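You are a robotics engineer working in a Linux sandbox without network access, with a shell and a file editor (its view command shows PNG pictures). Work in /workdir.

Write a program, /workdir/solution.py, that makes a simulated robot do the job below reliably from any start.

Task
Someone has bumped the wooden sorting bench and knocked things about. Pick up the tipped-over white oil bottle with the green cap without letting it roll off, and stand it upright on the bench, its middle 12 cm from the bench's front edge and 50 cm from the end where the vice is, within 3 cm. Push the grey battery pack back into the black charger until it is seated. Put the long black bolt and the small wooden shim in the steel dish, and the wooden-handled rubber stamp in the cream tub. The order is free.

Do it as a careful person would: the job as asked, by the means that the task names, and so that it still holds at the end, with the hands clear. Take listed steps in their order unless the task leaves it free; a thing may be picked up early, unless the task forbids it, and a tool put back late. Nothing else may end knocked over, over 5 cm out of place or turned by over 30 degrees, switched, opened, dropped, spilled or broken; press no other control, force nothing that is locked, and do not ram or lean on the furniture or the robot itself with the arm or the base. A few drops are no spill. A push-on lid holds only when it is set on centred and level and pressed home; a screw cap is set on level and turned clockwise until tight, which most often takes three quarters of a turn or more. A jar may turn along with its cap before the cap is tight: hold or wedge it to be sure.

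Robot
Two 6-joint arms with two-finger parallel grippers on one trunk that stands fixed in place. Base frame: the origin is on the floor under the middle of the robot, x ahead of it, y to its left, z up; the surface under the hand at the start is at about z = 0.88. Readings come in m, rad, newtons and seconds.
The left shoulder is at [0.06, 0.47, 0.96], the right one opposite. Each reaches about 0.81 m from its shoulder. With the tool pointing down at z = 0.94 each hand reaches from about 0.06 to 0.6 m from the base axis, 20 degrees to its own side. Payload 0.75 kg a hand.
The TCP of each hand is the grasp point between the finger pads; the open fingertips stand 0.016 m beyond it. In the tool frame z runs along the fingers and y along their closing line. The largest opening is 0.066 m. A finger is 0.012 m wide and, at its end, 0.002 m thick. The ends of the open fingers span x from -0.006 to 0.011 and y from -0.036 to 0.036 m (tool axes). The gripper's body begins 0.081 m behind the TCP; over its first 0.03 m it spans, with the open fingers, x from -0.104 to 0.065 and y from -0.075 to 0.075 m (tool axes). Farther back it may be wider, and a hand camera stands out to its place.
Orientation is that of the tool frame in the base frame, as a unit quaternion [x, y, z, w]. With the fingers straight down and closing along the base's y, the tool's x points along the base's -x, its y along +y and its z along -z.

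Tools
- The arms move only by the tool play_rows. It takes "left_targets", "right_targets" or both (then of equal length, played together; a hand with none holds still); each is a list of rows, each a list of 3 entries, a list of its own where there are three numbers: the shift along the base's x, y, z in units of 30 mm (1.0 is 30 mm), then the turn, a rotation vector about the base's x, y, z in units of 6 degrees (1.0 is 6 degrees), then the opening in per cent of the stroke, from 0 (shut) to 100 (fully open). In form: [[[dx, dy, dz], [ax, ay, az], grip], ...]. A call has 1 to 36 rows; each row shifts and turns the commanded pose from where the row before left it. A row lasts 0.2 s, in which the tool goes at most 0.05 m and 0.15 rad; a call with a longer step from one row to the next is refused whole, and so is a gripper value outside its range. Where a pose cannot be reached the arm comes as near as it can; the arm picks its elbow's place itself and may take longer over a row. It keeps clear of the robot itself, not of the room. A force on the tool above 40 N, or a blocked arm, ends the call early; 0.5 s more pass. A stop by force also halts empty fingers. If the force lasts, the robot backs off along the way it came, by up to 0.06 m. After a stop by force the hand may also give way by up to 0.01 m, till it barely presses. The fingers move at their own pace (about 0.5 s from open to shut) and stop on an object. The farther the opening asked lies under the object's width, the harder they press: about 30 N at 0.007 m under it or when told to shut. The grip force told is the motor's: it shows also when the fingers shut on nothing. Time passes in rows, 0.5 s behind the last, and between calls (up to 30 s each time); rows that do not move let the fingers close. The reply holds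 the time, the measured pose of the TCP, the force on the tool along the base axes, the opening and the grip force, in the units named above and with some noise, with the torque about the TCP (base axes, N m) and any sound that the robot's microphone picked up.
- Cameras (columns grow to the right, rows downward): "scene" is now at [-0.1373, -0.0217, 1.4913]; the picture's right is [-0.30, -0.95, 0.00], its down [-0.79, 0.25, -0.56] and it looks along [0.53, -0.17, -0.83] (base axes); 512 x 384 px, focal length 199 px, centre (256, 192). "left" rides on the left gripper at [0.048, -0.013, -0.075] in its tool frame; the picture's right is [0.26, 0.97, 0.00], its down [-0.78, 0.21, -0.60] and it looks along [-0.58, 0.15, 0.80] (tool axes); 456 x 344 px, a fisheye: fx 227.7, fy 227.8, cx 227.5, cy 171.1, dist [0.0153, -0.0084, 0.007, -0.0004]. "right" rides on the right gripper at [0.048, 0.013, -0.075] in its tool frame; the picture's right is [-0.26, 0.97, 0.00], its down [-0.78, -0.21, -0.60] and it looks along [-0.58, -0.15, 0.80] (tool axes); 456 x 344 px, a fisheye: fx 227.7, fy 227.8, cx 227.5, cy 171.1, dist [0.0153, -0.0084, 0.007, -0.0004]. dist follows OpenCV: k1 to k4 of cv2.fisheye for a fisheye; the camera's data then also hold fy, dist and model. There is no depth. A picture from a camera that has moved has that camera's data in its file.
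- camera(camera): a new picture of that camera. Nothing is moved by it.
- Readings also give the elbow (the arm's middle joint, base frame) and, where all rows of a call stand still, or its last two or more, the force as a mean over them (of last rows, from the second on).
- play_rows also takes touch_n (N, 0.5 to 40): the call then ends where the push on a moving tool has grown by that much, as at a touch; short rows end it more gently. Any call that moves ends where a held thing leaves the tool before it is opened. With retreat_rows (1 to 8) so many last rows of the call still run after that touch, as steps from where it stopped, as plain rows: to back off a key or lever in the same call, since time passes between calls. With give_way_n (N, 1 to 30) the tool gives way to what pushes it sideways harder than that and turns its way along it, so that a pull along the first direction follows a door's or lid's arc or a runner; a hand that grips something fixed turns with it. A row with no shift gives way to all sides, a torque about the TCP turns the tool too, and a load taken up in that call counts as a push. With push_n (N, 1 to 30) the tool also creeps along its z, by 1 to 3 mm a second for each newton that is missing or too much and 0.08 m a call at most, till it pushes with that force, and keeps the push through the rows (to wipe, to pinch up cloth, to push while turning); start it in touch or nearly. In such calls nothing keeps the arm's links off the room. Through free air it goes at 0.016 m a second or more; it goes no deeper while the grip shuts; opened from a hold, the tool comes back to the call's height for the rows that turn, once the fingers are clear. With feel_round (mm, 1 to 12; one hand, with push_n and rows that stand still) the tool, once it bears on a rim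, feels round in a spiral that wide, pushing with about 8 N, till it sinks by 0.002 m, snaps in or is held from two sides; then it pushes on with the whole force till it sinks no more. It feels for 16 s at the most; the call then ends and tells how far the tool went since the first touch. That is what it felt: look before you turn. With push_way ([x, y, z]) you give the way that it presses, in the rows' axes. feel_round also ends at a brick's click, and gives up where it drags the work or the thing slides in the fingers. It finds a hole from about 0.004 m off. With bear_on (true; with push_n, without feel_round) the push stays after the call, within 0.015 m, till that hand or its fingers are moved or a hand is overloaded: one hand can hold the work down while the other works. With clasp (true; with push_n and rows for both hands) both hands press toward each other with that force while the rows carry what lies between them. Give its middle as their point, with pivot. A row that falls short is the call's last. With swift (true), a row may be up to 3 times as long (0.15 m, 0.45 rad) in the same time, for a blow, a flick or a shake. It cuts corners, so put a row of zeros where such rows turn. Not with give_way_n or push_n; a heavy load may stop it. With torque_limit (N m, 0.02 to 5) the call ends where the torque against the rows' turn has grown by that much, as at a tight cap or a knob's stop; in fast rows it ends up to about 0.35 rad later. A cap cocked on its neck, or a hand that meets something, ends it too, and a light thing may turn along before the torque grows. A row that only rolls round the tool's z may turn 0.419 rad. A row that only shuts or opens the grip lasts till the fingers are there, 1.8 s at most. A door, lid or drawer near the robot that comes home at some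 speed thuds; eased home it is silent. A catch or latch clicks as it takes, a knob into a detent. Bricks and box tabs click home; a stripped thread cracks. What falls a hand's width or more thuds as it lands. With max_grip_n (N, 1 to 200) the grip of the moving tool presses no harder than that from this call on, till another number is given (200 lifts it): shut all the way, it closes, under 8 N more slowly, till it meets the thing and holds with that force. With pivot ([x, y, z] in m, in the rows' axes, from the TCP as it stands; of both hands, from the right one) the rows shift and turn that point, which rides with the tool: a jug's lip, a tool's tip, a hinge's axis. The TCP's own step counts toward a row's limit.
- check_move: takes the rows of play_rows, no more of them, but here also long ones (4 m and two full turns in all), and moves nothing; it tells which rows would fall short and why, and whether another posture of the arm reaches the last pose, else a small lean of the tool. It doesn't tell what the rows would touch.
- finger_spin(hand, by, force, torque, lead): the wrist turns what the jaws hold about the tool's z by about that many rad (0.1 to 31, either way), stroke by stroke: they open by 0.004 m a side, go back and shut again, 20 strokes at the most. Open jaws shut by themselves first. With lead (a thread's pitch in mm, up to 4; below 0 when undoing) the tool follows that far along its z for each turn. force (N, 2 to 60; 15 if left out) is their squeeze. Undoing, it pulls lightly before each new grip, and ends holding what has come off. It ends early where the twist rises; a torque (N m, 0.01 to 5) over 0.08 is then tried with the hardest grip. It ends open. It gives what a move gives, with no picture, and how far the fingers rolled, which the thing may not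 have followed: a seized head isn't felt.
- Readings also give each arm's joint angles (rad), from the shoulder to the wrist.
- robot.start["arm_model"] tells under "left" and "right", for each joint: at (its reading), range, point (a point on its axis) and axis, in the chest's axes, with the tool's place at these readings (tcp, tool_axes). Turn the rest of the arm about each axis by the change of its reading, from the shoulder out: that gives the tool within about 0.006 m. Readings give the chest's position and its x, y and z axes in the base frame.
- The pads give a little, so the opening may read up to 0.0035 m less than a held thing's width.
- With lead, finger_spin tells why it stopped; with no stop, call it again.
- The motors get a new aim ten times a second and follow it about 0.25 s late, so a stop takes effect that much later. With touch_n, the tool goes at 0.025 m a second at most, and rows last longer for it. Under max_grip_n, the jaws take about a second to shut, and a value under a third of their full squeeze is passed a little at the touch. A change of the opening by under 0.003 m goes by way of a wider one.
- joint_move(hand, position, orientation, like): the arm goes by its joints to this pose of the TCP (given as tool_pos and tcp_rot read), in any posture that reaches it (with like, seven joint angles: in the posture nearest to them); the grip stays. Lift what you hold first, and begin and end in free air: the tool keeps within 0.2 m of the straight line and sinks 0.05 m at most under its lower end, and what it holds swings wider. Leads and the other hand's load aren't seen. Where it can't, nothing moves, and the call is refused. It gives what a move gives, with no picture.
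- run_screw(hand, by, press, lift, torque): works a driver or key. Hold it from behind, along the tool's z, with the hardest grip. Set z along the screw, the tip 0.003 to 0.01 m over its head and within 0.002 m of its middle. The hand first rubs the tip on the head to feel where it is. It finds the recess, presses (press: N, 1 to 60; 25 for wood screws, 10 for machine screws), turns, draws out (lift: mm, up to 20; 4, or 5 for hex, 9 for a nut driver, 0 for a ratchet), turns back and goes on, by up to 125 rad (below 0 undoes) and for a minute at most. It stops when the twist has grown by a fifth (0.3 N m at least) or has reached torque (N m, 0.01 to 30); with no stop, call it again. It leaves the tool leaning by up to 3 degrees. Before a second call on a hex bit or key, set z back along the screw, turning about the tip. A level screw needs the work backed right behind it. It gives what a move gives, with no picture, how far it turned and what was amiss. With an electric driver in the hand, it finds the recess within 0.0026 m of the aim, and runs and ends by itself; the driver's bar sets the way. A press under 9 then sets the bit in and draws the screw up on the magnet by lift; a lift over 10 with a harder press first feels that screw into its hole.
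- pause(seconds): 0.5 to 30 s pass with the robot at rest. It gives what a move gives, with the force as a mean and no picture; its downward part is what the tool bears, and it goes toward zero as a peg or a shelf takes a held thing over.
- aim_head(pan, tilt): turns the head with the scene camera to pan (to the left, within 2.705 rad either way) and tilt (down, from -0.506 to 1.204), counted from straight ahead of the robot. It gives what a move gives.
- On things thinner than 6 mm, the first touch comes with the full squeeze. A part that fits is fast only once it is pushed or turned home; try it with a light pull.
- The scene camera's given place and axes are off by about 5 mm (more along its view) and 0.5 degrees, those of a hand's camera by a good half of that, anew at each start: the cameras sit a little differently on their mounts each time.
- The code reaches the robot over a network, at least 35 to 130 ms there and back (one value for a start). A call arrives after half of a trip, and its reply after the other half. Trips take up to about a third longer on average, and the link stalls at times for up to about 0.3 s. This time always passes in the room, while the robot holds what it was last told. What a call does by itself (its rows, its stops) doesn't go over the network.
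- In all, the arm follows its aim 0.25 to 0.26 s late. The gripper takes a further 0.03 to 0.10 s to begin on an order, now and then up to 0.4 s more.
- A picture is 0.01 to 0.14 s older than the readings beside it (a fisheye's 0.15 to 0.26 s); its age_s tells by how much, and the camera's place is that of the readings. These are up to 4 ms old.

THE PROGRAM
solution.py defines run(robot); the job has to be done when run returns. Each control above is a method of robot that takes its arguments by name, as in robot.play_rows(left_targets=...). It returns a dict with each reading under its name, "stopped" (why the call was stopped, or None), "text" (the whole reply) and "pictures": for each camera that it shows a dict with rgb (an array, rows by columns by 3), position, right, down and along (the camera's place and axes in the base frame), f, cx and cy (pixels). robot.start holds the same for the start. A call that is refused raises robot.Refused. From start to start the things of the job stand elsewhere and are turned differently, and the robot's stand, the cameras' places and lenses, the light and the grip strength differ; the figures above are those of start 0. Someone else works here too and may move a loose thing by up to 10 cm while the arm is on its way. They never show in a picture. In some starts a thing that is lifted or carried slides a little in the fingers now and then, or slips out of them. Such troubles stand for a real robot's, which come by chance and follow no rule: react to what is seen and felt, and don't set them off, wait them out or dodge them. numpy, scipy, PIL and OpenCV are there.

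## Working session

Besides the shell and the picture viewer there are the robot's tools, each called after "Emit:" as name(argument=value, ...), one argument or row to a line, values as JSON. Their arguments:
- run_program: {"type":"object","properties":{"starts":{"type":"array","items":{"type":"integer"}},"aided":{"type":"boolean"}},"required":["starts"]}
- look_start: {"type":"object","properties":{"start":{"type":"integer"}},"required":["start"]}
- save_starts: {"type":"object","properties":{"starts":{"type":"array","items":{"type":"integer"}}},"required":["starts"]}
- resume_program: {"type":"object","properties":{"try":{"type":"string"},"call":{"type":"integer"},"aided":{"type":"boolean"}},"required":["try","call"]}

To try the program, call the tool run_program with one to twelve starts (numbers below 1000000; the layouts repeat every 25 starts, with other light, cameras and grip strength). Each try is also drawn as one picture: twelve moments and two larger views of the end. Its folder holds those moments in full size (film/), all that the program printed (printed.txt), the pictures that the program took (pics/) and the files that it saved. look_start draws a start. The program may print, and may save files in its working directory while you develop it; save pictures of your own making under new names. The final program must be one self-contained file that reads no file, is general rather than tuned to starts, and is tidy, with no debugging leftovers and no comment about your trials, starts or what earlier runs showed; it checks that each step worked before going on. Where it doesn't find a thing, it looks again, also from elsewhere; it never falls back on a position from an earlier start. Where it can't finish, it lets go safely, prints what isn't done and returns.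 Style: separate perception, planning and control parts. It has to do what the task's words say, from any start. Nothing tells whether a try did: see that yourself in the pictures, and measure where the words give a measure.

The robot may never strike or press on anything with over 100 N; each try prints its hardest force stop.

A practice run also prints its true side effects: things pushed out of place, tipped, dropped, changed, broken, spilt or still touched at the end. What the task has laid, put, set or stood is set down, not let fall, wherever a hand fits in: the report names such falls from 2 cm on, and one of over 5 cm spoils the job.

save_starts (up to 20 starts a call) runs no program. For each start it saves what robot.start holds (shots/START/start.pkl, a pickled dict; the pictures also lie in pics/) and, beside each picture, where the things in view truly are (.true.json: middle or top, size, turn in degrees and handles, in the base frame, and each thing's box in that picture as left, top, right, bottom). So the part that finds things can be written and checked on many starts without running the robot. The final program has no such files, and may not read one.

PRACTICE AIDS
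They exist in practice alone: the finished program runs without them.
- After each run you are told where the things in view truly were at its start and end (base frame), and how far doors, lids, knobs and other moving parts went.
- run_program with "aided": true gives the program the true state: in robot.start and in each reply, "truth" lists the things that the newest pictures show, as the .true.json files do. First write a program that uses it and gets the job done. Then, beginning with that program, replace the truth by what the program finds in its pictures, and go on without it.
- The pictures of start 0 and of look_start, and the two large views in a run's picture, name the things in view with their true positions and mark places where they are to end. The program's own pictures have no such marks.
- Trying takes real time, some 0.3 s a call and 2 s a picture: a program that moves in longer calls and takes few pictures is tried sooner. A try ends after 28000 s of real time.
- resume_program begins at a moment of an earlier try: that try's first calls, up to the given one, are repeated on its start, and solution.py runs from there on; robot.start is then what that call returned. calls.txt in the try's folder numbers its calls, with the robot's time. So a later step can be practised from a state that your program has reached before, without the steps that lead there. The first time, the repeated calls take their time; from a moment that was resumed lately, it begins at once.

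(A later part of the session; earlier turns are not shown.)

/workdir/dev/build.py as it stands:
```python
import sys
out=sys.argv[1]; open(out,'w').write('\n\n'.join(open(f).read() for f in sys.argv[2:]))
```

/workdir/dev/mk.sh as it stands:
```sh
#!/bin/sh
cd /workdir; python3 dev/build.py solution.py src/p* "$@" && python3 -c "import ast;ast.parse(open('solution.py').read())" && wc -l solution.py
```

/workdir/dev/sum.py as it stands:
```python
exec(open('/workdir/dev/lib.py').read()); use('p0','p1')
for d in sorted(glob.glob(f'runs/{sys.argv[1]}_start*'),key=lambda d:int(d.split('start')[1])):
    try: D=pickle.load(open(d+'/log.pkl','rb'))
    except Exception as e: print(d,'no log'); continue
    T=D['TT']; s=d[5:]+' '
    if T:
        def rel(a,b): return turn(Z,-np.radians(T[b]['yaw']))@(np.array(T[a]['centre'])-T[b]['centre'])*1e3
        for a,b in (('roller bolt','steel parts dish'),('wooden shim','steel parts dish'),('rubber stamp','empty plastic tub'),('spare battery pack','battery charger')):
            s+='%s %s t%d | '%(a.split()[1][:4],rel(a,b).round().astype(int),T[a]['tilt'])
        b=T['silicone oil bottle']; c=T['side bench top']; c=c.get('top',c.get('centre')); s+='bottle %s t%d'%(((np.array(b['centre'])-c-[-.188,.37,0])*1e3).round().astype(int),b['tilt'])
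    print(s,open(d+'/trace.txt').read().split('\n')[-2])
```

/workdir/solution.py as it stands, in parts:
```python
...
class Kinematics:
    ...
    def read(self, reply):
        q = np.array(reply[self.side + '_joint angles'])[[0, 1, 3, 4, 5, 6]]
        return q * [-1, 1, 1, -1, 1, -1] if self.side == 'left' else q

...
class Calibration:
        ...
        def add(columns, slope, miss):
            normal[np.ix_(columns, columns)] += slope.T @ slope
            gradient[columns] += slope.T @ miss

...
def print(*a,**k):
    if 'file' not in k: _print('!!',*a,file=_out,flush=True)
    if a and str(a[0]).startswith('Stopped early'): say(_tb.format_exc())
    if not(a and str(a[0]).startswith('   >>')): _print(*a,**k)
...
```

View /workdir/runs/025_start216/film.png

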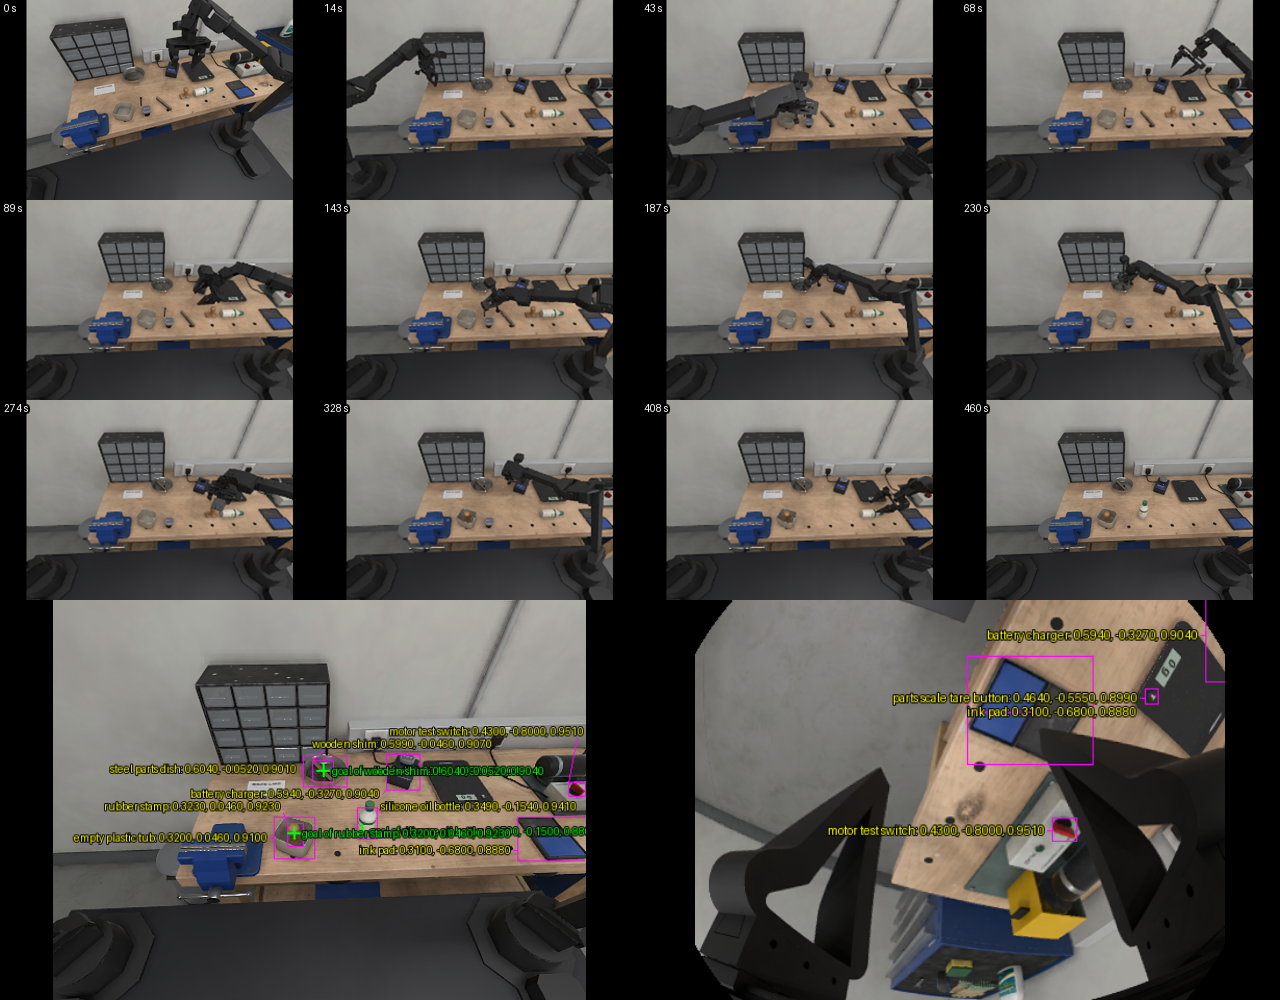

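Emit:
run_program(
  starts=[223,224,260,1001,1002,1003,1005,1006],
  aided=true,
)

```text
start 223: the program ran to its end; ended at 470 s after 202 calls; force stops 0; side effects: none; picture: runs/026_start223/film.png
truly, at the start (base frame, m): battery charger middle [0.611, -0.32, 0.904], turned 42.0 degrees; roller bolt middle [0.382, -0.055, 0.884], turned -90.0 degrees; steel parts dish middle [0.582, -0.116, 0.901], turned -70.0 degrees; wooden shim middle [0.36, -0.216, 0.89], turned -30.0 degrees; silicone oil bottle middle [0.344, -0.437, 0.902], turned 2.0 degrees; side bench top top [0.538, -0.52, 0.88], turned -90.0 degrees; rubber stamp middle [0.35, -0.319, 0.919], turned -90.0 degrees; empty plastic tub middle [0.454, 0.063, 0.91], turned -91.0 degrees; lid middle [0.344, -0.494, 0.902], turned 2.0 degrees; vice jaw middle [0.233, 0.22, 0.95], slid to -0.0 (shut 0.0, open 0.08); spare battery pack middle [0.29, -0.07, 0.907], turned -90.0 degrees; vice screw bar middle [0.158, 0.22, 0.926], turned to -0.0 degrees (shut 0.0, open 200.0)
truly, at the end (base frame, m): battery charger middle [0.612, -0.32, 0.904], turned 42.0 degrees; roller bolt middle [0.571, -0.132, 0.899], turned 110.0 degrees; steel parts dish middle [0.582, -0.116, 0.901], turned -70.0 degrees; wooden shim middle [0.58, -0.112, 0.904], turned -169.0 degrees; silicone oil bottle middle [0.349, -0.153, 0.941], turned 105.0 degrees; side bench top top [0.538, -0.52, 0.88], turned -90.0 degrees; rubber stamp middle [0.454, 0.06, 0.923], turned -146.0 degrees; empty plastic tub middle [0.454, 0.063, 0.91], turned -91.0 degrees; ink pad middle [0.31, -0.68, 0.888], turned -90.0 degrees; motor test switch middle [0.43, -0.8, 0.951], turned to 0.0 degrees (shut 0.0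, open 60.0); parts scale tare button middle [0.464, -0.555, 0.899], slid to -0.0 (shut 0.0, open 0.002)
truly, parts that move: vice jaw slides from 0 (shut) to 80 (open) mm: -0 at the start, -0 to -0 on the way, -0 at the end; vice screw bar turns from 0 (shut) to 200 (open) degrees: -0 at the start, -0 to -0 on the way, -0 at the end; motor test switch turns from 0 (shut) to 60 (open) degrees: 0 at the start, 0 to 0 on the way, 0 at the end; second second small parts cabinet drawer slides from 0 (shut) to 125 (open) mm: 0 at the start, 0 to 0 on the way, 0 at the end; second left small parts cabinet drawer slides from 0 (shut) to 125 (open) mm: 0 at the start, 0 to 0 on the way, 0 at the end; top second small parts cabinet drawer slides from 0 (shut) to 125 (open) mm: 0 at the start, 0 to 0 on the way, 0 at the end; top left small parts cabinet drawer slides from 0 (shut) to 125 (open) mm: 0 at the start, 0 to 0 on the way, 0 at the end; third second small parts cabinet drawer slides from 0 (shut) to 125 (open) mm: 0 at the start, 0 to 0 on the way, 0 at the end

start 224: the program ran to its end; ended at 501 s after 214 calls; force stops 0; side effects: none; picture: runs/026_start224/film.png
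truly, at the start (base frame, m): battery charger middle [0.515, -0.233, 0.904], turned -80.0 degrees; roller bolt middle [0.382, -0.055, 0.884], turned -90.0 degrees; steel parts dish middle [0.604, -0.075, 0.901], turned 9.0 degrees; wooden shim middle [0.29, -0.184, 0.89], turned 123.0 degrees; silicone oil bottle middle [0.344, -0.437, 0.902], turned 2.0 degrees; side bench top top [0.538, -0.52, 0.88], turned -90.0 degrees; rubber stamp middle [0.35, -0.319, 0.919], turned -90.0 degrees; empty plastic tub middle [0.385, 0.088, 0.91], turned -30.0 degrees; spare battery pack middle [0.29, -0.07, 0.907], turned -90.0 degrees; lid middle [0.344, -0.494, 0.902], turned 2.0 degrees; vice jaw middle [0.233, 0.22, 0.95], slid to -0.0 (shut 0.0, open 0.08); vice screw bar middle [0.158, 0.22, 0.926], turned to -0.0 degrees (shut 0.0, open 200.0); parts scale middle [0.55, -0.5, 0.889], turned -90.0 degrees; battery charger cord middle [0.656, -0.215, 0.886]
truly, at the end (base frame, m): battery charger middle [0.515, -0.233, 0.904], turned -80.0 degrees; roller bolt middle [0.592, -0.091, 0.898], turned -62.0 degrees; steel parts dish middle [0.604, -0.075, 0.901], turned 9.0 degrees; wooden shim middle [0.603, -0.071, 0.9], turned 17.0 degrees; silicone oil bottle middle [0.35, -0.153, 0.941], turned 149.0 degrees; side bench top top [0.538, -0.52, 0.88], turned -90.0 degrees; rubber stamp middle [0.386, 0.088, 0.923], turned 135.0 degrees; empty plastic tub middle [0.385, 0.088, 0.91], turned -30.0 degrees; ink pad middle [0.31, -0.68, 0.888], turned -90.0 degrees; motor test switch middle [0.43, -0.8, 0.951], turned to 0.0 degrees (shut 0.0, open 60.0); parts scale tare button middle [0.464, -0.555, 0.899], slid to -0.0 (shut 0.0, open 0.002)
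truly, parts that move: vice jaw slides from 0 (shut) to 80 (open) mm: -0 at the start, -0 to -0 on the way, -0 at the end; vice screw bar turns from 0 (shut) to 200 (open) degrees: -0 at the start, -0 to -0 on the way, -0 at the end; motor test switch turns from 0 (shut) to 60 (open) degrees: 0 at the start, 0 to 0 on the way, 0 at the end; second second small parts cabinet drawer slides from 0 (shut) to 125 (open) mm: 0 at the start, 0 to 0 on the way, 0 at the end; second left small parts cabinet drawer slides from 0 (shut) to 125 (open) mm: 0 at the start, 0 to 0 on the way, 0 at the end; top second small parts cabinet drawer slides from 0 (shut) to 125 (open) mm: 0 at the start, 0 to 0 on the way, 0 at the end; top left small parts cabinet drawer slides from 0 (shut) to 125 (open) mm: 0 at the start, 0 to 0 on the way, 0 at the end; third second small parts cabinet drawer slides from 0 (shut) to 125 (open) mm: 0 at the start, 0 to 0 on the way, 0 at the end
Starting the step afresh: the shim is not where it was.

start 260: the program ran to its end; ended at 618 s after 268 calls; force stops 0; side effects: none; picture: runs/026_start260/film.png
truly, at the start (base frame, m): battery charger middle [0.688, -0.333, 0.92], turned 63.0 degrees; roller bolt middle [0.432, -0.005, 0.884], turned -90.0 degrees; steel parts dish middle [0.655, -0.061, 0.901], turned -48.0 degrees; wooden shim middle [0.352, -0.108, 0.89], turned -28.0 degrees; silicone oil bottle middle [0.394, -0.387, 0.902], turned 2.0 degrees; side bench top top [0.588, -0.47, 0.88], turned -90.0 degrees; rubber stamp middle [0.4, -0.269, 0.919], turned -90.0 degrees; empty plastic tub middle [0.501, 0.111, 0.91], turned 87.0 degrees; vice jaw middle [0.283, 0.27, 0.95], slid to -0.0 (shut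 0.0, open 0.08); ink pad middle [0.36, -0.63, 0.888], turned -90.0 degrees; vice screw bar middle [0.208, 0.27, 0.926], turned to -0.0 degrees (shut 0.0, open 200.0); motor test switch middle [0.48, -0.75, 0.951], turned to 0.0 degrees (shut 0.0, open 60.0); lid middle [0.394, -0.444, 0.902], turned 2.0 degrees
truly, at the end (base frame, m): battery charger middle [0.692, -0.323, 0.92], turned 85.0 degrees; roller bolt middle [0.643, -0.077, 0.898], turned 119.0 degrees; steel parts dish middle [0.655, -0.061, 0.901], turned -48.0 degrees; wooden shim middle [0.652, -0.066, 0.914], turned -154.0 degrees; silicone oil bottle middle [0.4, -0.103, 0.941], turned 89.0 degrees; side bench top top [0.588, -0.47, 0.88], turned -90.0 degrees; rubber stamp middle [0.5, 0.111, 0.923], turned -180.0 degrees; empty plastic tub middle [0.501, 0.111, 0.91], turned 87.0 degrees; ink pad middle [0.36, -0.63, 0.888], turned -90.0 degrees; motor test switch middle [0.48, -0.75, 0.951], turned to 0.0 degrees (shut 0.0, open 60.0); parts scale tare button middle [0.513, -0.505, 0.899], slid to -0.0 (shut 0.0, open 0.002); vice jaw middle [0.283, 0.27, 0.95], slid to -0.0 (shut 0.0, open 0.08)
truly, parts that move: vice jaw slides from 0 (shut) to 80 (open) mm: -0 at the start, -0 to -0 on the way, -0 at the end; vice screw bar turns from 0 (shut) to 200 (open) degrees: -0 at the start, -0 to -0 on the way, -0 at the end; motor test switch turns from 0 (shut) to 60 (open) degrees: 0 at the start, 0 to 0 on the way, 0 at the end; second left small parts cabinet drawer slides from 0 (shut) to 125 (open) mm: 0 at the start, 0 to 0 on the way, 0 at the end; top left small parts cabinet drawer slides from 0 (shut) to 125 (open) mm: 0 at the start, 0 to 0 on the way, 0 at the end; second second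 small parts cabinet drawer slides from 0 (shut) to 125 (open) mm: 0 at the start, 0 to 0 on the way, 0 at the end; top right small parts cabinet drawer slides from 0 (shut) to 125 (open) mm: 0 at the start, 0 to 0 on the way, 0 at the end; second right small parts cabinet drawer slides from 0 (shut) to 125 (open) mm: 0 at the start, 0 to 0 on the way, 0 at the end

start 1001: the program ran to its end; ended at 463 s after 210 calls; force stops 0; side effects: none; picture: runs/026_start1001/film.png
truly, at the start (base frame, m): battery charger middle [0.567, -0.262, 0.904], turned -72.0 degrees; roller bolt middle [0.432, -0.005, 0.884], turned -90.0 degrees; steel parts dish middle [0.63, -0.065, 0.901], turned -27.0 degrees; wooden shim middle [0.467, -0.12, 0.89], turned -49.0 degrees; silicone oil bottle middle [0.394, -0.387, 0.902], turned 2.0 degrees; side bench top top [0.588, -0.47, 0.88], turned -90.0 degrees; rubber stamp middle [0.4, -0.27, 0.919], turned -90.0 degrees; empty plastic tub middle [0.498, 0.122, 0.91], turned -116.0 degrees; vice jaw middle [0.283, 0.27, 0.95], slid to -0.0 (shut 0.0, open 0.08); spare battery pack middle [0.34, -0.02, 0.907], turned -90.0 degrees; vice screw bar middle [0.208, 0.27, 0.926], turned to -0.0 degrees (shut 0.0, open 200.0); lid middle [0.394, -0.444, 0.902], turned 2.0 degrees
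truly, at the end (base frame, m): battery charger middle [0.566, -0.262, 0.904], turned -72.0 degrees; roller bolt middle [0.628, -0.068, 0.898], turned -36.0 degrees; steel parts dish middle [0.63, -0.065, 0.901], turned -27.0 degrees; wooden shim middle [0.634, -0.066, 0.911], turned 8.0 degrees; silicone oil bottle middle [0.401, -0.105, 0.941], turned 0.0 degrees; side bench top top [0.588, -0.47, 0.88], turned -90.0 degrees; rubber stamp middle [0.497, 0.12, 0.923], turned -178.0 degrees; empty plastic tub middle [0.498, 0.122, 0.91], turned -116.0 degrees; ink pad middle [0.36, -0.63, 0.888], turned -90.0 degrees; motor test switch middle [0.48, -0.75, 0.951], turned to 0.0 degrees (shut 0.0, open 60.0); parts scale tare button middle [0.514, -0.505, 0.899], slid to -0.0 (shut 0.0, open 0.002)
truly, parts that move: vice jaw slides from 0 (shut) to 80 (open) mm: -0 at the start, -0 to -0 on the way, -0 at the end; vice screw bar turns from 0 (shut) to 200 (open) degrees: -0 at the start, -0 to -0 on the way, -0 at the end; motor test switch turns from 0 (shut) to 60 (open) degrees: 0 at the start, 0 to 0 on the way, 0 at the end; second left small parts cabinet drawer slides from 0 (shut) to 125 (open) mm: 0 at the start, 0 to 0 on the way, 0 at the end; top left small parts cabinet drawer slides from 0 (shut) to 125 (open) mm: 0 at the start, 0 to 0 on the way, 0 at the end; second second small parts cabinet drawer slides from 0 (shut) to 125 (open) mm: 0 at the start, 0 to 0 on the way, 0 at the end; left side bench drawer slides from 0 (shut) to 385 (open) mm: 0 at the start, 0 to 0 on the way, 0 at the end; top right small parts cabinet drawer slides from 0 (shut) to 125 (open) mm: 0 at the start, 0 to 0 on the way, 0 at the end

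start 1002: the program ran to its end; ended at 479 s after 218 calls; force stops 0; side effects: none; picture: runs/026_start1002/film.png
truly, at the start (base frame, m): battery charger middle [0.53, -0.196, 0.904], turned -69.0 degrees; roller bolt middle [0.432, -0.005, 0.884], turned -90.0 degrees; steel parts dish middle [0.579, -0.03, 0.901], turned -93.0 degrees; wooden shim middle [0.295, -0.232, 0.89], turned 89.0 degrees; silicone oil bottle middle [0.394, -0.387, 0.902], turned 2.0 degrees; side bench top top [0.588, -0.47, 0.88], turned -90.0 degrees; rubber stamp middle [0.4, -0.27, 0.919], turned -90.0 degrees; empty plastic tub middle [0.489, 0.131, 0.91], turned 144.0 degrees; vice jaw middle [0.283, 0.27, 0.95], slid to -0.0 (shut 0.0, open 0.08); spare battery pack middle [0.34, -0.02, 0.907], turned -90.0 degrees; vice screw bar middle [0.208, 0.27, 0.926], turned to -0.0 degrees (shut 0.0, open 200.0); lid middle [0.394, -0.444, 0.902], turned 2.0 degrees
truly, at the end (base frame, m): battery charger middle [0.53, -0.196, 0.904], turned -69.0 degrees; roller bolt middle [0.541, -0.014, 0.899], turned -34.0 degrees; steel parts dish middle [0.579, -0.03, 0.901], turned -93.0 degrees; wooden shim middle [0.583, -0.036, 0.901], turned -151.0 degrees; silicone oil bottle middle [0.399, -0.104, 0.941], turned 0.0 degrees; side bench top top [0.588, -0.47, 0.88], turned -90.0 degrees; rubber stamp middle [0.49, 0.131, 0.923], turned -178.0 degrees; empty plastic tub middle [0.489, 0.131, 0.91], turned 144.0 degrees; ink pad middle [0.36, -0.63, 0.888], turned -90.0 degrees; motor test switch middle [0.48, -0.75, 0.951], turned to 0.0 degrees (shut 0.0, open 60.0); parts scale tare button middle [0.514, -0.505, 0.899], slid to -0.0 (shut 0.0,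 open 0.002); vice jaw middle [0.283, 0.27, 0.95], slid to -0.0 (shut 0.0, open 0.08)
truly, parts that move: vice jaw slides from 0 (shut) to 80 (open) mm: -0 at the start, -0 to -0 on the way, -0 at the end; vice screw bar turns from 0 (shut) to 200 (open) degrees: -0 at the start, -0 to -0 on the way, -0 at the end; motor test switch turns from 0 (shut) to 60 (open) degrees: 0 at the start, 0 to 0 on the way, 0 at the end; second left small parts cabinet drawer slides from 0 (shut) to 125 (open) mm: 0 at the start, 0 to 0 on the way, 0 at the end; top left small parts cabinet drawer slides from 0 (shut) to 125 (open) mm: 0 at the start, 0 to 0 on the way, 0 at the end; second second small parts cabinet drawer slides from 0 (shut) to 125 (open) mm: 0 at the start, 0 to 0 on the way, 0 at the end; left side bench drawer slides from 0 (shut) to 385 (open) mm: 0 at the start, 0 to 0 on the way, 0 at the end; second third small parts cabinet drawer slides from 0 (shut) to 125 (open) mm: 0 at the start, 0 to 0 on the way, 0 at the end

start 1003: the program ran to its end; ended at 543 s after 253 calls; force stops 0; side effects: none; picture: runs/026_start1003/film.png
truly, at the start (base frame, m): battery charger middle [0.657, -0.108, 0.904], turned -51.0 degrees; roller bolt middle [0.482, 0.145, 0.884], turned -90.0 degrees; steel parts dish middle [0.705, 0.159, 0.901], turned -60.0 degrees; wooden shim middle [0.48, -0.02, 0.89], turned 173.0 degrees; silicone oil bottle middle [0.444, -0.237, 0.902], turned 2.0 degrees; side bench top top [0.638, -0.32, 0.88], turned -90.0 degrees; rubber stamp middle [0.45, -0.12, 0.919], turned -90.0 degrees; empty plastic tub middle [0.479, 0.268, 0.91], turned -177.0 degrees; spare battery pack middle [0.39, 0.13,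 0.907], turned -90.0 degrees; motor test switch middle [0.53, -0.6, 0.951], turned to 0.0 degrees (shut 0.0, open 60.0); ink pad middle [0.41, -0.48, 0.888], turned -90.0 degrees; vice jaw middle [0.333, 0.42, 0.95], slid to -0.0 (shut 0.0, open 0.08); vice screw bar middle [0.258, 0.42, 0.926], turned to -0.0 degrees (shut 0.0, open 200.0); yellow flywheel guard middle [0.621, -0.816, 0.97], turned to -0.0 degrees (shut 0.0, open 100.0); motor flywheel middle [0.645, -0.775, 0.95], turned to 0.0 degrees (shut 0.0, open 360.0)
truly, at the end (base frame, m): battery charger middle [0.655, -0.109, 0.904], turned -51.0 degrees; steel parts dish middle [0.705, 0.159, 0.901], turned -60.0 degrees; wooden shim middle [0.699, 0.15, 0.902], turned 148.0 degrees; silicone oil bottle middle [0.451, 0.051, 0.941], turned 31.0 degrees; side bench top top [0.638, -0.32, 0.88], turned -90.0 degrees; rubber stamp middle [0.481, 0.269, 0.923], turned 17.0 degrees; empty plastic tub middle [0.479, 0.268, 0.91], turned -177.0 degrees; vice screw bar middle [0.258, 0.42, 0.926], turned to -0.0 degrees (shut 0.0, open 200.0); vice jaw middle [0.333, 0.42, 0.95], slid to -0.0 (shut 0.0, open 0.08); ink pad middle [0.41, -0.48, 0.888], turned -90.0 degrees; motor test switch middle [0.53, -0.6, 0.951], turned to 0.0 degrees (shut 0.0, open 60.0)
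truly, parts that move: motor test switch turns from 0 (shut) to 60 (open) degrees: 0 at the start, 0 to 0 on the way, 0 at the end; vice jaw slides from 0 (shut) to 80 (open) mm: -0 at the start, -0 to -0 on the way, -0 at the end; vice screw bar turns from 0 (shut) to 200 (open) degrees: -0 at the start, -0 to -0 on the way, -0 at the end; yellow flywheel guard turns from 0 (shut) to 100 (open) degrees: -0 at the start, -0 to -0 on the way, -0 at the end; motor flywheel turns from 0 (shut) to 360 (open) degrees: 0 at the start, 0 to 0 on the way, 0 at the end; second left small parts cabinet drawer slides from 0 (shut) to 125 (open) mm: 0 at the start, 0 to 0 on the way, 0 at the end; second second small parts cabinet drawer slides from 0 (shut) to 125 (open) mm: 0 at the start, 0 to 0 on the way, 0 at the end; top left small parts cabinet drawer slides from 0 (shut) to 125 (open) mm: 0 at the start, 0 to 0 on the way, 0 at the end

start 1005: the program ran to its end; ended at 551 s after 232 calls; force stops 0; side effects: none; picture: runs/026_start1005/film.png
truly, at the start (base frame, m): battery charger middle [0.63, -0.225, 0.904], turned 6.0 degrees; roller bolt middle [0.482, 0.045, 0.884], turned -90.0 degrees; steel parts dish middle [0.638, -0.006, 0.901], turned -122.0 degrees; wooden shim middle [0.37, -0.179, 0.89], turned -65.0 degrees; silicone oil bottle middle [0.444, -0.337, 0.902], turned 2.0 degrees; side bench top top [0.638, -0.42, 0.88], turned -90.0 degrees; rubber stamp middle [0.45, -0.22, 0.919], turned -90.0 degrees; empty plastic tub middle [0.478, 0.171, 0.91], turned -64.0 degrees; vice jaw middle [0.333, 0.32, 0.95], slid to -0.0 (shut 0.0, open 0.08); vice screw bar middle [0.258, 0.32, 0.926], turned to -0.0 degrees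 (shut 0.0, open 200.0); spare battery pack middle [0.39, 0.03, 0.907], turned -90.0 degrees
truly, at the end (base frame, m): battery charger middle [0.631, -0.224, 0.904], turned 6.0 degrees; steel parts dish middle [0.638, -0.006, 0.901], turned -122.0 degrees; wooden shim middle [0.638, -0.001, 0.913], turned 53.0 degrees; silicone oil bottle middle [0.45, -0.054, 0.941], turned 103.0 degrees; side bench top top [0.638, -0.42, 0.88], turned -90.0 degrees; rubber stamp middle [0.477, 0.171, 0.923], turned 46.0 degrees; empty plastic tub middle [0.478, 0.171, 0.91], turned -64.0 degrees; ink pad middle [0.41, -0.58, 0.888], turned -90.0 degrees; motor test switch middle [0.53, -0.7, 0.951], turned to 0.0 degrees (shut 0.0, open 60.0); vice screw bar middle [0.258, 0.32, 0.926], turned to -0.0 degrees (shut 0.0, open 200.0); vice jaw middle [0.333, 0.32, 0.95], slid to -0.0 (shut 0.0, open 0.08)
truly, parts that move: vice jaw slides from 0 (shut) to 80 (open) mm: -0 at the start, -0 to -0 on the way, -0 at the end; vice screw bar turns from 0 (shut) to 200 (open) degrees: -0 at the start, -0 to -0 on the way, -0 at the end; motor test switch turns from 0 (shut) to 60 (open) degrees: 0 at the start, 0 to 0 on the way, 0 at the end; top left small parts cabinet drawer slides from 0 (shut) to 125 (open) mm: 0 at the start, 0 to 0 on the way, 0 at the end; second left small parts cabinet drawer slides from 0 (shut) to 125 (open) mm: 0 at the start, 0 to 0 on the way, 0 at the end; top second small parts cabinet drawer slides from 0 (shut) to 125 (open) mm: 0 at the start, 0 to 0 on the way, 0 at the end; left side bench drawer slides from 0 (shut) to 385 (open) mm: 0 at the start, 0 to 0 on the way, 0 at the end; second third small parts cabinet drawer slides from 0 (shut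) to 125 (open) mm: 0 at the start, 0 to 0 on the way, 0 at the end

start 1006: the program ran to its end; ended at 552 s after 231 calls; force stops 0; side effects: none; picture: runs/026_start1006/film.png
truly, at the start (base frame, m): battery charger middle [0.694, -0.198, 0.904], turned -166.0 degrees; roller bolt middle [0.482, 0.045, 0.884], turned -90.0 degrees; steel parts dish middle [0.645, -0.015, 0.901], turned -159.0 degrees; wooden shim middle [0.448, -0.115, 0.89], turned 12.0 degrees; silicone oil bottle middle [0.444, -0.337, 0.902], turned 2.0 degrees; side bench top top [0.638, -0.42, 0.88], turned -90.0 degrees; rubber stamp middle [0.45, -0.22, 0.919], turned -90.0 degrees; empty plastic tub middle [0.47, 0.179, 0.91], turned 122.0 degrees; spare battery pack middle [0.39, 0.03, 0.907], turned -90.0 degrees; vice jaw middle [0.333, 0.32, 0.95], slid to -0.0 (shut 0.0, open 0.08); vice screw bar middle [0.258, 0.32, 0.926], turned to -0.0 degrees (shut 0.0, open 200.0); lid middle [0.444, -0.394, 0.902], turned 2.0 degrees
truly, at the end (base frame, m): battery charger middle [0.694, -0.198, 0.904], turned -166.0 degrees; steel parts dish middle [0.645, -0.015, 0.901], turned -159.0 degrees; wooden shim middle [0.643, -0.015, 0.912], turned 32.0 degrees; silicone oil bottle middle [0.45, -0.052, 0.941], turned 120.0 degrees; side bench top top [0.638, -0.42, 0.88], turned -90.0 degrees; rubber stamp middle [0.47, 0.177, 0.923], turned -28.0 degrees; empty plastic tub middle [0.47, 0.179, 0.91], turned 122.0 degrees; ink pad middle [0.41, -0.58, 0.888], turned -90.0 degrees; motor test switch middle [0.53, -0.7, 0.951], turned to 0.0 degrees (shut 0.0, open 60.0); vice screw bar middle [0.258, 0.32, 0.926], turned to -0.0 degrees (shut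 0.0, open 200.0); vice jaw middle [0.333, 0.32, 0.95], slid to -0.0 (shut 0.0, open 0.08)
truly, parts that move: vice jaw slides from 0 (shut) to 80 (open) mm: -0 at the start, -0 to -0 on the way, -0 at the end; vice screw bar turns from 0 (shut) to 200 (open) degrees: -0 at the start, -0 to -0 on the way, -0 at the end; motor test switch turns from 0 (shut) to 60 (open) degrees: 0 at the start, 0 to 0 on the way, 0 at the end; second left small parts cabinet drawer slides from 0 (shut) to 125 (open) mm: 0 at the start, 0 to 0 on the way, 0 at the end; top left small parts cabinet drawer slides from 0 (shut) to 125 (open) mm: 0 at the start, 0 to 0 on the way, 0 at the end; left side bench drawer slides from 0 (shut) to 385 (open) mm: 0 at the start, 0 to 0 on the way, 0 at the end; second second small parts cabinet drawer slides from 0 (shut) to 125 (open) mm: 0 at the start, 0 to 0 on the way, 0 at the end; top right small parts cabinet drawer slides from 0 (shut) to 125 (open) mm: 0 at the start, 0 to 0 on the way, 0 at the end
```

```bash
cd /workdir; python3 dev/sum.py 026; for d in runs/026_*; do echo $d; grep -h "!!\|LOST\|heard" $d/trace.txt | cut -c1-170; done
```

```text
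026_start223 bolt [ 11 -16  -2] t86 | shim [-4 -1  3] t0 | stam [ 3  0 13] t0 | batt [ 0 21 23] t0 | bottle [-1 -3 61] t0 calls 202 pics 71 real 480 t 470.3
026_start224 bolt [-14 -14  -3] t87 | shim [ 0  4 -1] t90 | stam [ 1  1 13] t0 | batt [ 1 20 23] t0 | bottle [ 0 -3 61] t0 calls 214 pics 75 real 532 t 501.1
026_start260 bolt [  4 -20  -3] t87 | shim [ 2 -6 13] t10 | stam [ 0  1 13] t0 | batt [-14  27   0] t90 | bottle [ 0 -3 61] t0 calls 268 pics 93 real 582 t 617.5
026_start1001 bolt [ 0 -4 -3] t87 | shim [ 4  1 10] t10 | stam [ 2  0 13] t0 | batt [ 0 20 23] t0 | bottle [ 1 -5 61] t0 calls 210 pics 73 real 491 t 462.6
026_start1002 bolt [-14 -39  -2] t86 | shim [6 4 0] t86 | stam [-1 -1 13] t0 | batt [ 0 20 23] t0 | bottle [-1 -4 61] t0 calls 218 pics 74 real 505 t 478.5
026_start1003 bolt [11 17 -2] t86 | shim [  5 -10   1] t76 | stam [-2 -1 13] t0 | batt [-1 20 23] t0 | bottle [ 1  1 61] t0 calls 253 pics 82 real 529 t 542.6
026_start1005 bolt [  2 -21  -3] t87 | shim [-4 -3 12] t28 | stam [ 0 -1 13] t0 | batt [ 0 20 23] t0 | bottle [ 0 -4 61] t0 calls 232 pics 78 real 530 t 551.0
026_start1006 bolt [  8 -14  -3] t87 | shim [ 2 -1 11] t7 | stam [-2  1 13] t0 | batt [ 0 20 23] t0 | bottle [ 0 -2 61] t0 calls 231 pics 78 real 556 t 552.4
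runs/026_start1001
   <175 play_rows> None | ['heard: snap']
runs/026_start1002
   <180 play_rows> None | ['heard: snap']
runs/026_start1003
   <217 play_rows> None | ['heard: snap']
runs/026_start1005
   <196 play_rows> None | ['heard: snap']
runs/026_start1006
   <197 play_rows> None | ['heard: snap']
runs/026_start223
   <166 play_rows> None | ['heard: snap']
runs/026_start224
   confirm shim LOST
!! Starting the step afresh: the shim is not where it was.
   <180 play_rows> None | ['heard: snap']
runs/026_start260
   <228 play_rows> None | ['heard: snap']
```

```bash
cd /workdir; diff -r src tmp/src_025 && echo same; ls runs | tail -3; grep -n "plan\|roll\|search\|confirm" runs/026_start260/trace.txt | cut -c1-200 | tail -32
```

```text
same
026_start223
026_start224
026_start260
63:[113 t=281] plan
64:   plan stamp right  cost 2.1 tilt 55 56 q2 1.35 0.86 open 53
81:   confirm stamp 5.0 mm score 0.67
82:[137 t=329] plan
83:   plan bottle right  cost 1.0 tilt 45 45 q2 2.10 1.58 open 66
87:   confirm bottle 0.5 mm score 0.86
88:[141 t=338] plan
89:   plan bottle right  cost 1.0 tilt 45 45 q2 2.10 1.91 open 66
104:   confirm bottle 1.5 mm score 0.73
105:[163 t=382] plan
106:   plan charger right  cost 4.5 tilt 55 67 q2 1.22 0.87 open 66
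110:   confirm charger 2.0 mm score 0.61
111:[167 t=391] plan
112:   plan charger right  cost 4.5 tilt 55 67 q2 1.23 0.88 open 66
113:[167 t=391] roll right
122:   search 4 False {'charger': ([0.692, -0.297, 0.918], 0.74)}
126:   confirm charger 0.7 mm score 0.65
127:[196 t=466] plan
128:   plan battery right  cost 1.5 tilt 20 29 q2 1.27 0.92 open 66
133:   confirm charger 0.6 mm score 0.76
137:   confirm battery 0.3 mm score 0.80
138:[206 t=488] plan
139:   plan battery right  cost 1.5 tilt 20 29 q2 1.26 0.94 open 66
160:   confirm battery 2.6 mm score 0.76
161:[236 t=539] plan
162:   plan loaded charger right  cost 5.4 tilt 30 59 q2 0.93 1.48 open 63
166:   confirm loaded charger 3.0 mm score 0.69
167:[240 t=549] plan
168:   plan loaded charger right  cost 5.2 tilt 28 59 q2 0.93 1.47 open 63
169:[240 t=549] roll right
178:   search 4 False {'loaded charger': ([0.688, -0.33, 0.919], 0.66)}
182:   confirm loaded charger 0.7 mm score 0.67
```

View /workdir/runs/026_start260/film.png

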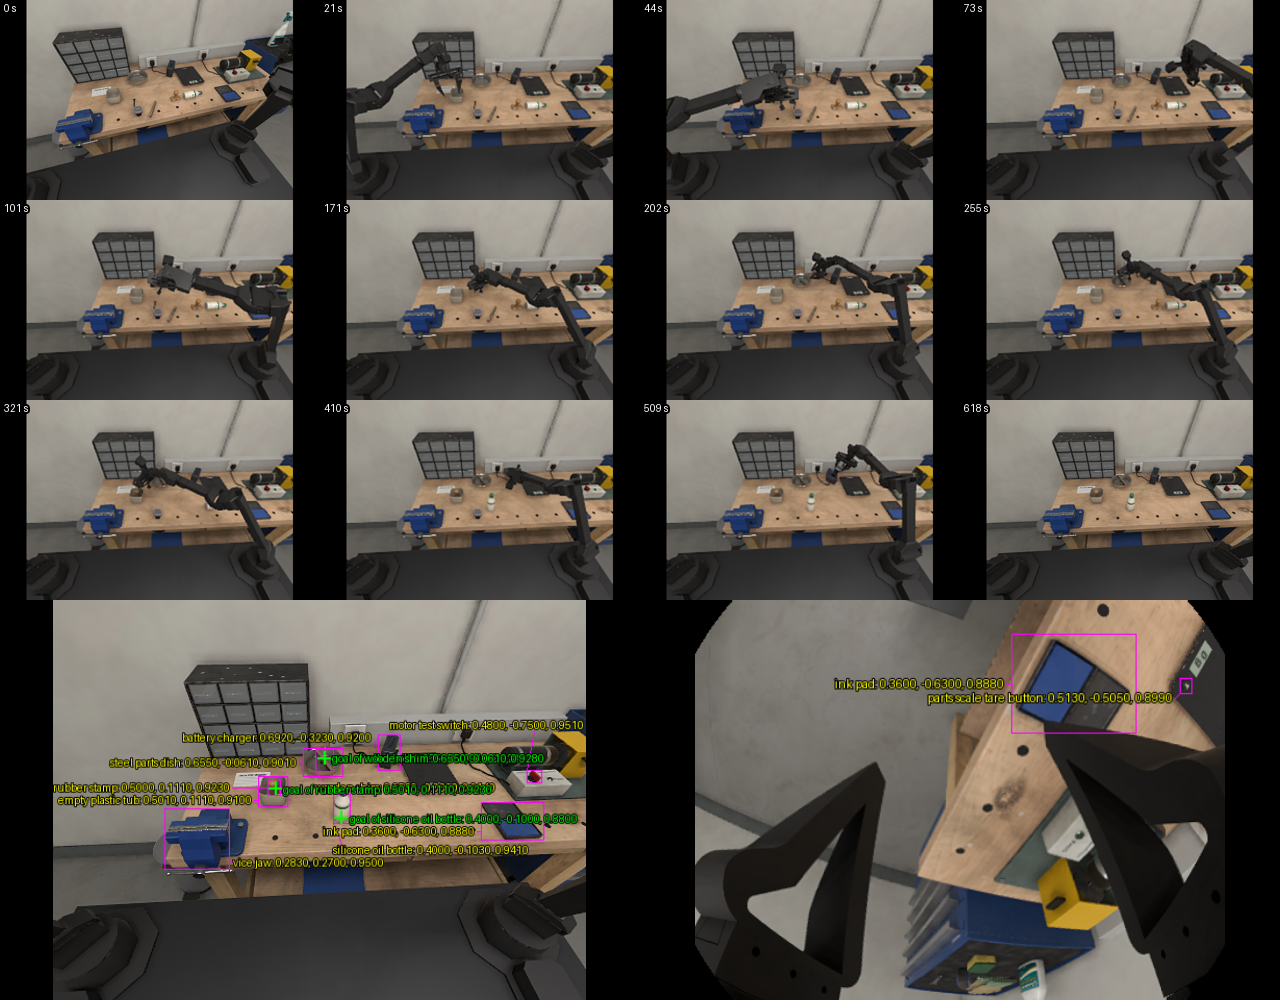

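```bash
cd /workdir; dev/mk.sh; python3 - <<'E'
import ast,re,collections
src=open('solution.py').read(); t=ast.parse(src)
words=collections.Counter(re.findall(r'[A-Za-z_]\w*',src))
defs=set()
for n in ast.walk(t):
    if isinstance(n,(ast.FunctionDef,ast.ClassDef)): defs.add(n.name)
    if isinstance(n,ast.Name) and isinstance(n.ctx,ast.Store): defs.add(n.id)
    if isinstance(n,ast.Attribute) and isinstance(n.ctx,ast.Store): defs.add(n.attr)
    if isinstance(n,ast.alias): defs.add((n.asname or n.name).split('.')[0])
print('used once:',[d for d in defs if words[d]<2])
for f in ast.walk(t):
    if isinstance(f,ast.FunctionDef):
        loads={n.id for n in ast.walk(f) if isinstance(n,ast.Name) and isinstance(n.ctx,ast.Load)}
        st={n.id for n in ast.walk(f) if isinstance(n,ast.Name) and isinstance(n.ctx,ast.Store)}|{a.arg for a in f.args.args}
        u=st-loads-{'_','self','cls'}
        if u: print(f.name,f.lineno,u)
L=src.split('\n'); print('long:',[(i+1,len(l)) for i,l in enumerate(L) if len(l)>130], 'over120',sum(len(l)>120 for l in L))
E
grep -n -i "open(\|truth\|trial\|debug\|pickle\|todo\|print(" solution.py
```

```text
2512 solution.py
used once: ['run']
goals_seated 1697 {'name'}
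approach 1532 {'q'}
long: [(1161, 131), (1318, 132)] over120 28
2141:                print(f'A look is left out: {setback}.')
2464:                    print(f'While freeing the {arm.side} hand: {setback}.')
2491:                print(f'Starting the step afresh: {setback}.')
2500:                print(f'The {arm.side} hand stays where it is: {setback}.')
2508:        print(f'Stopped early: {trouble!r}.')
2512:            print(f'Not done: {task.text}.')
```

```bash
cd /workdir; awk 'length>120 {print FILENAME":"FNR": "$0}' src/*
```

```text
src/p1_geometry.py:127:         centres = np.concatenate([np.linspace(0.3 * knee, knee, 10, axis=-2), np.linspace(elbow, wrist, 13, axis=-2)], -2)
src/p2a_solids.py:124:         ridge = (self.edge_normals.prod(1).sum(-1) < 0.6) & ((self.edge_inward[:, 0] * self.edge_normals[:, 1]).sum(-1) < 0)
src/p2a_solids.py:176:         x, y = grid(np.linspace(x0, x1, int((x1 - x0) / spacing) + 2), np.linspace(y0, y1, int((y1 - y0) / spacing) + 2))
src/p2a_solids.py:188:             ((-106, -90, -27, 27, -97), (-116, -42, -27, 27, -120)), ((-116, -42, -27, 27, -120), (-80, -42, -27, 27, -135)),
src/p2b_things.py:94:         parts = [self.distance(apply(part, points), without).min(-1) for part in np.array_split(flat, len(flat) // 300 + 1)]
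src/p3a_calibration.py:8: # Each material's log_colour where the bench shows as WOOD_RGB: lit, shaded, and the spread of brightness, warmth and tint.
src/p3a_calibration.py:89:     """A hand camera's picture, with the posture that it was taken in and the colours that the bench had in earlier ones."""
src/p3a_calibration.py:258:                 (np.concatenate([slope_a, -slope_b], -1) * weight[..., None]).reshape(-1, 12), ((a - b) * weight).ravel())
src/p3a_calibration.py:264:             slopes = np.stack([difference(kin.camera(q, kin.error + 1e-5 * e), expected) for e in np.eye(18)], -1) / 1e-5
src/p3a_calibration.py:297:     wood = cv2.morphologyEx(wood_mask(rgb * (WOOD_RGB / wood_colour(rgb.reshape(-1, 3)))), cv2.MORPH_OPEN, np.ones((3, 3)))
src/p3b_fit.py:43:         outward = np.where(rim[:, None], model.edge_normals[pick].sum(1), np.diff(model.edge_inward[pick], axis=1)[:, 0])
src/p3b_fit.py:141:     colour, edges = (np.exp(np.average(np.log((found + 0.1 * sought + 1e-9) / (1.1 * sought + 1e-9)), weights=sought ** 0.5))
src/p3b_fit.py:233:     ways = [longest, -longest] + ([np.cross(UP, longest), np.cross(longest, UP)] if np.ptp(model.half[:2]) < 0.01 else [])
src/p3b_fit.py:237:         turned = pose(turn(Z, heading + np.arange(4) * np.pi / 2), [*middle[:2], low if low > BENCH_Z + 0.009 else BENCH_Z]) @ rest
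src/p3b_fit.py:238:         poses += [other for other in turned if np.abs(model.distance(apply(inverse(place) @ other, model.hull))).max() < 0.015]
src/p3c_track.py:138:                 (score, place), (freer_score, freer) = (fitted(model, [known], [view], others, stiffness, reaches=(8, 5, 3, 2, 1.5))
src/p4a_paths.py:48:     heading, tilt, roll, ahead, far = rng.uniform([-1.3, -0.4, -0.5, 0.05, nearest], [1.3, 0.9, 0.5, 0.45, nearest + 0.17],
src/p4b_grasps.py:99:     """An arm, the hold that it takes with fingers that come in at some opening, and the pose that the thing is to get."""
src/p4b_grasps.py:270:     level = spots(world, 'charger', [rest], apply(place, box.middle) + offsets, 4 * (length(offsets) / radius) ** 2, 0.008)
src/p4b_grasps.py:304:         least = min([option[0] for kin in arms for option in options(kin, name, world.poses[name], stop)], default=np.inf)
src/p4b_grasps.py:306:             least += min([option[0] for kin in arms for option in options(kin, name, free.poses[i], goals)], default=np.inf)
src/p5_control.py:34:         self.snaps += any(line.startswith('heard') and ('snap' in line or 'click' in line) for line in reply['text'].splitlines())
src/p5_control.py:52:         sag = [0, 3.19 * out - 0.12, 0.37, 0.51 * lever @ forearm, 0.31 * lever @ unit(np.cross(forearm, tool[:3, Z])), 0]
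src/p6_job.py:83:         offs = [difference(world.poses[self.name] @ point, self.place @ point) for point in pose(p=[0 * UP, 0.024 * UP])]
src/p6_job.py:110:     """The tasks of the job. A charger that is found on its side is set on its base for the battery, and then laid back."""
src/p6_job.py:328:             if arm.kin.freedom(path).min() < -0.08 or self.world.room(arm.kin, path, arm.gap).min() < -Gripper.BODY_MARGIN:
src/p6_job.py:407:                 return socket @ pose(p=offsets[np.argmax(chances)] + (SOCKET_DEPTH + height) * UP) @ inverse(arm.held.place)
src/p6_job.py:461:         relay = plan_relay(self.world, self.kinematics, task.name, goals, direct.cost - 2 if direct else np.inf, self.rng)
```

```bash
cd /workdir; cat dev/ed.py; cp solution.py tmp/plain_026.py
```

```text
def edit(p,*pairs):
    s=open(p).read()
    for a,b in pairs:
        assert s.count(a)==1,(p,a,s.count(a)); s=s.replace(a,b)
    open(p,'w').write(s)
def between(p,a,b):
    s=open(p).read(); i=s.index(a); return s[i:s.index(b,i)] if b else s[i:]
```

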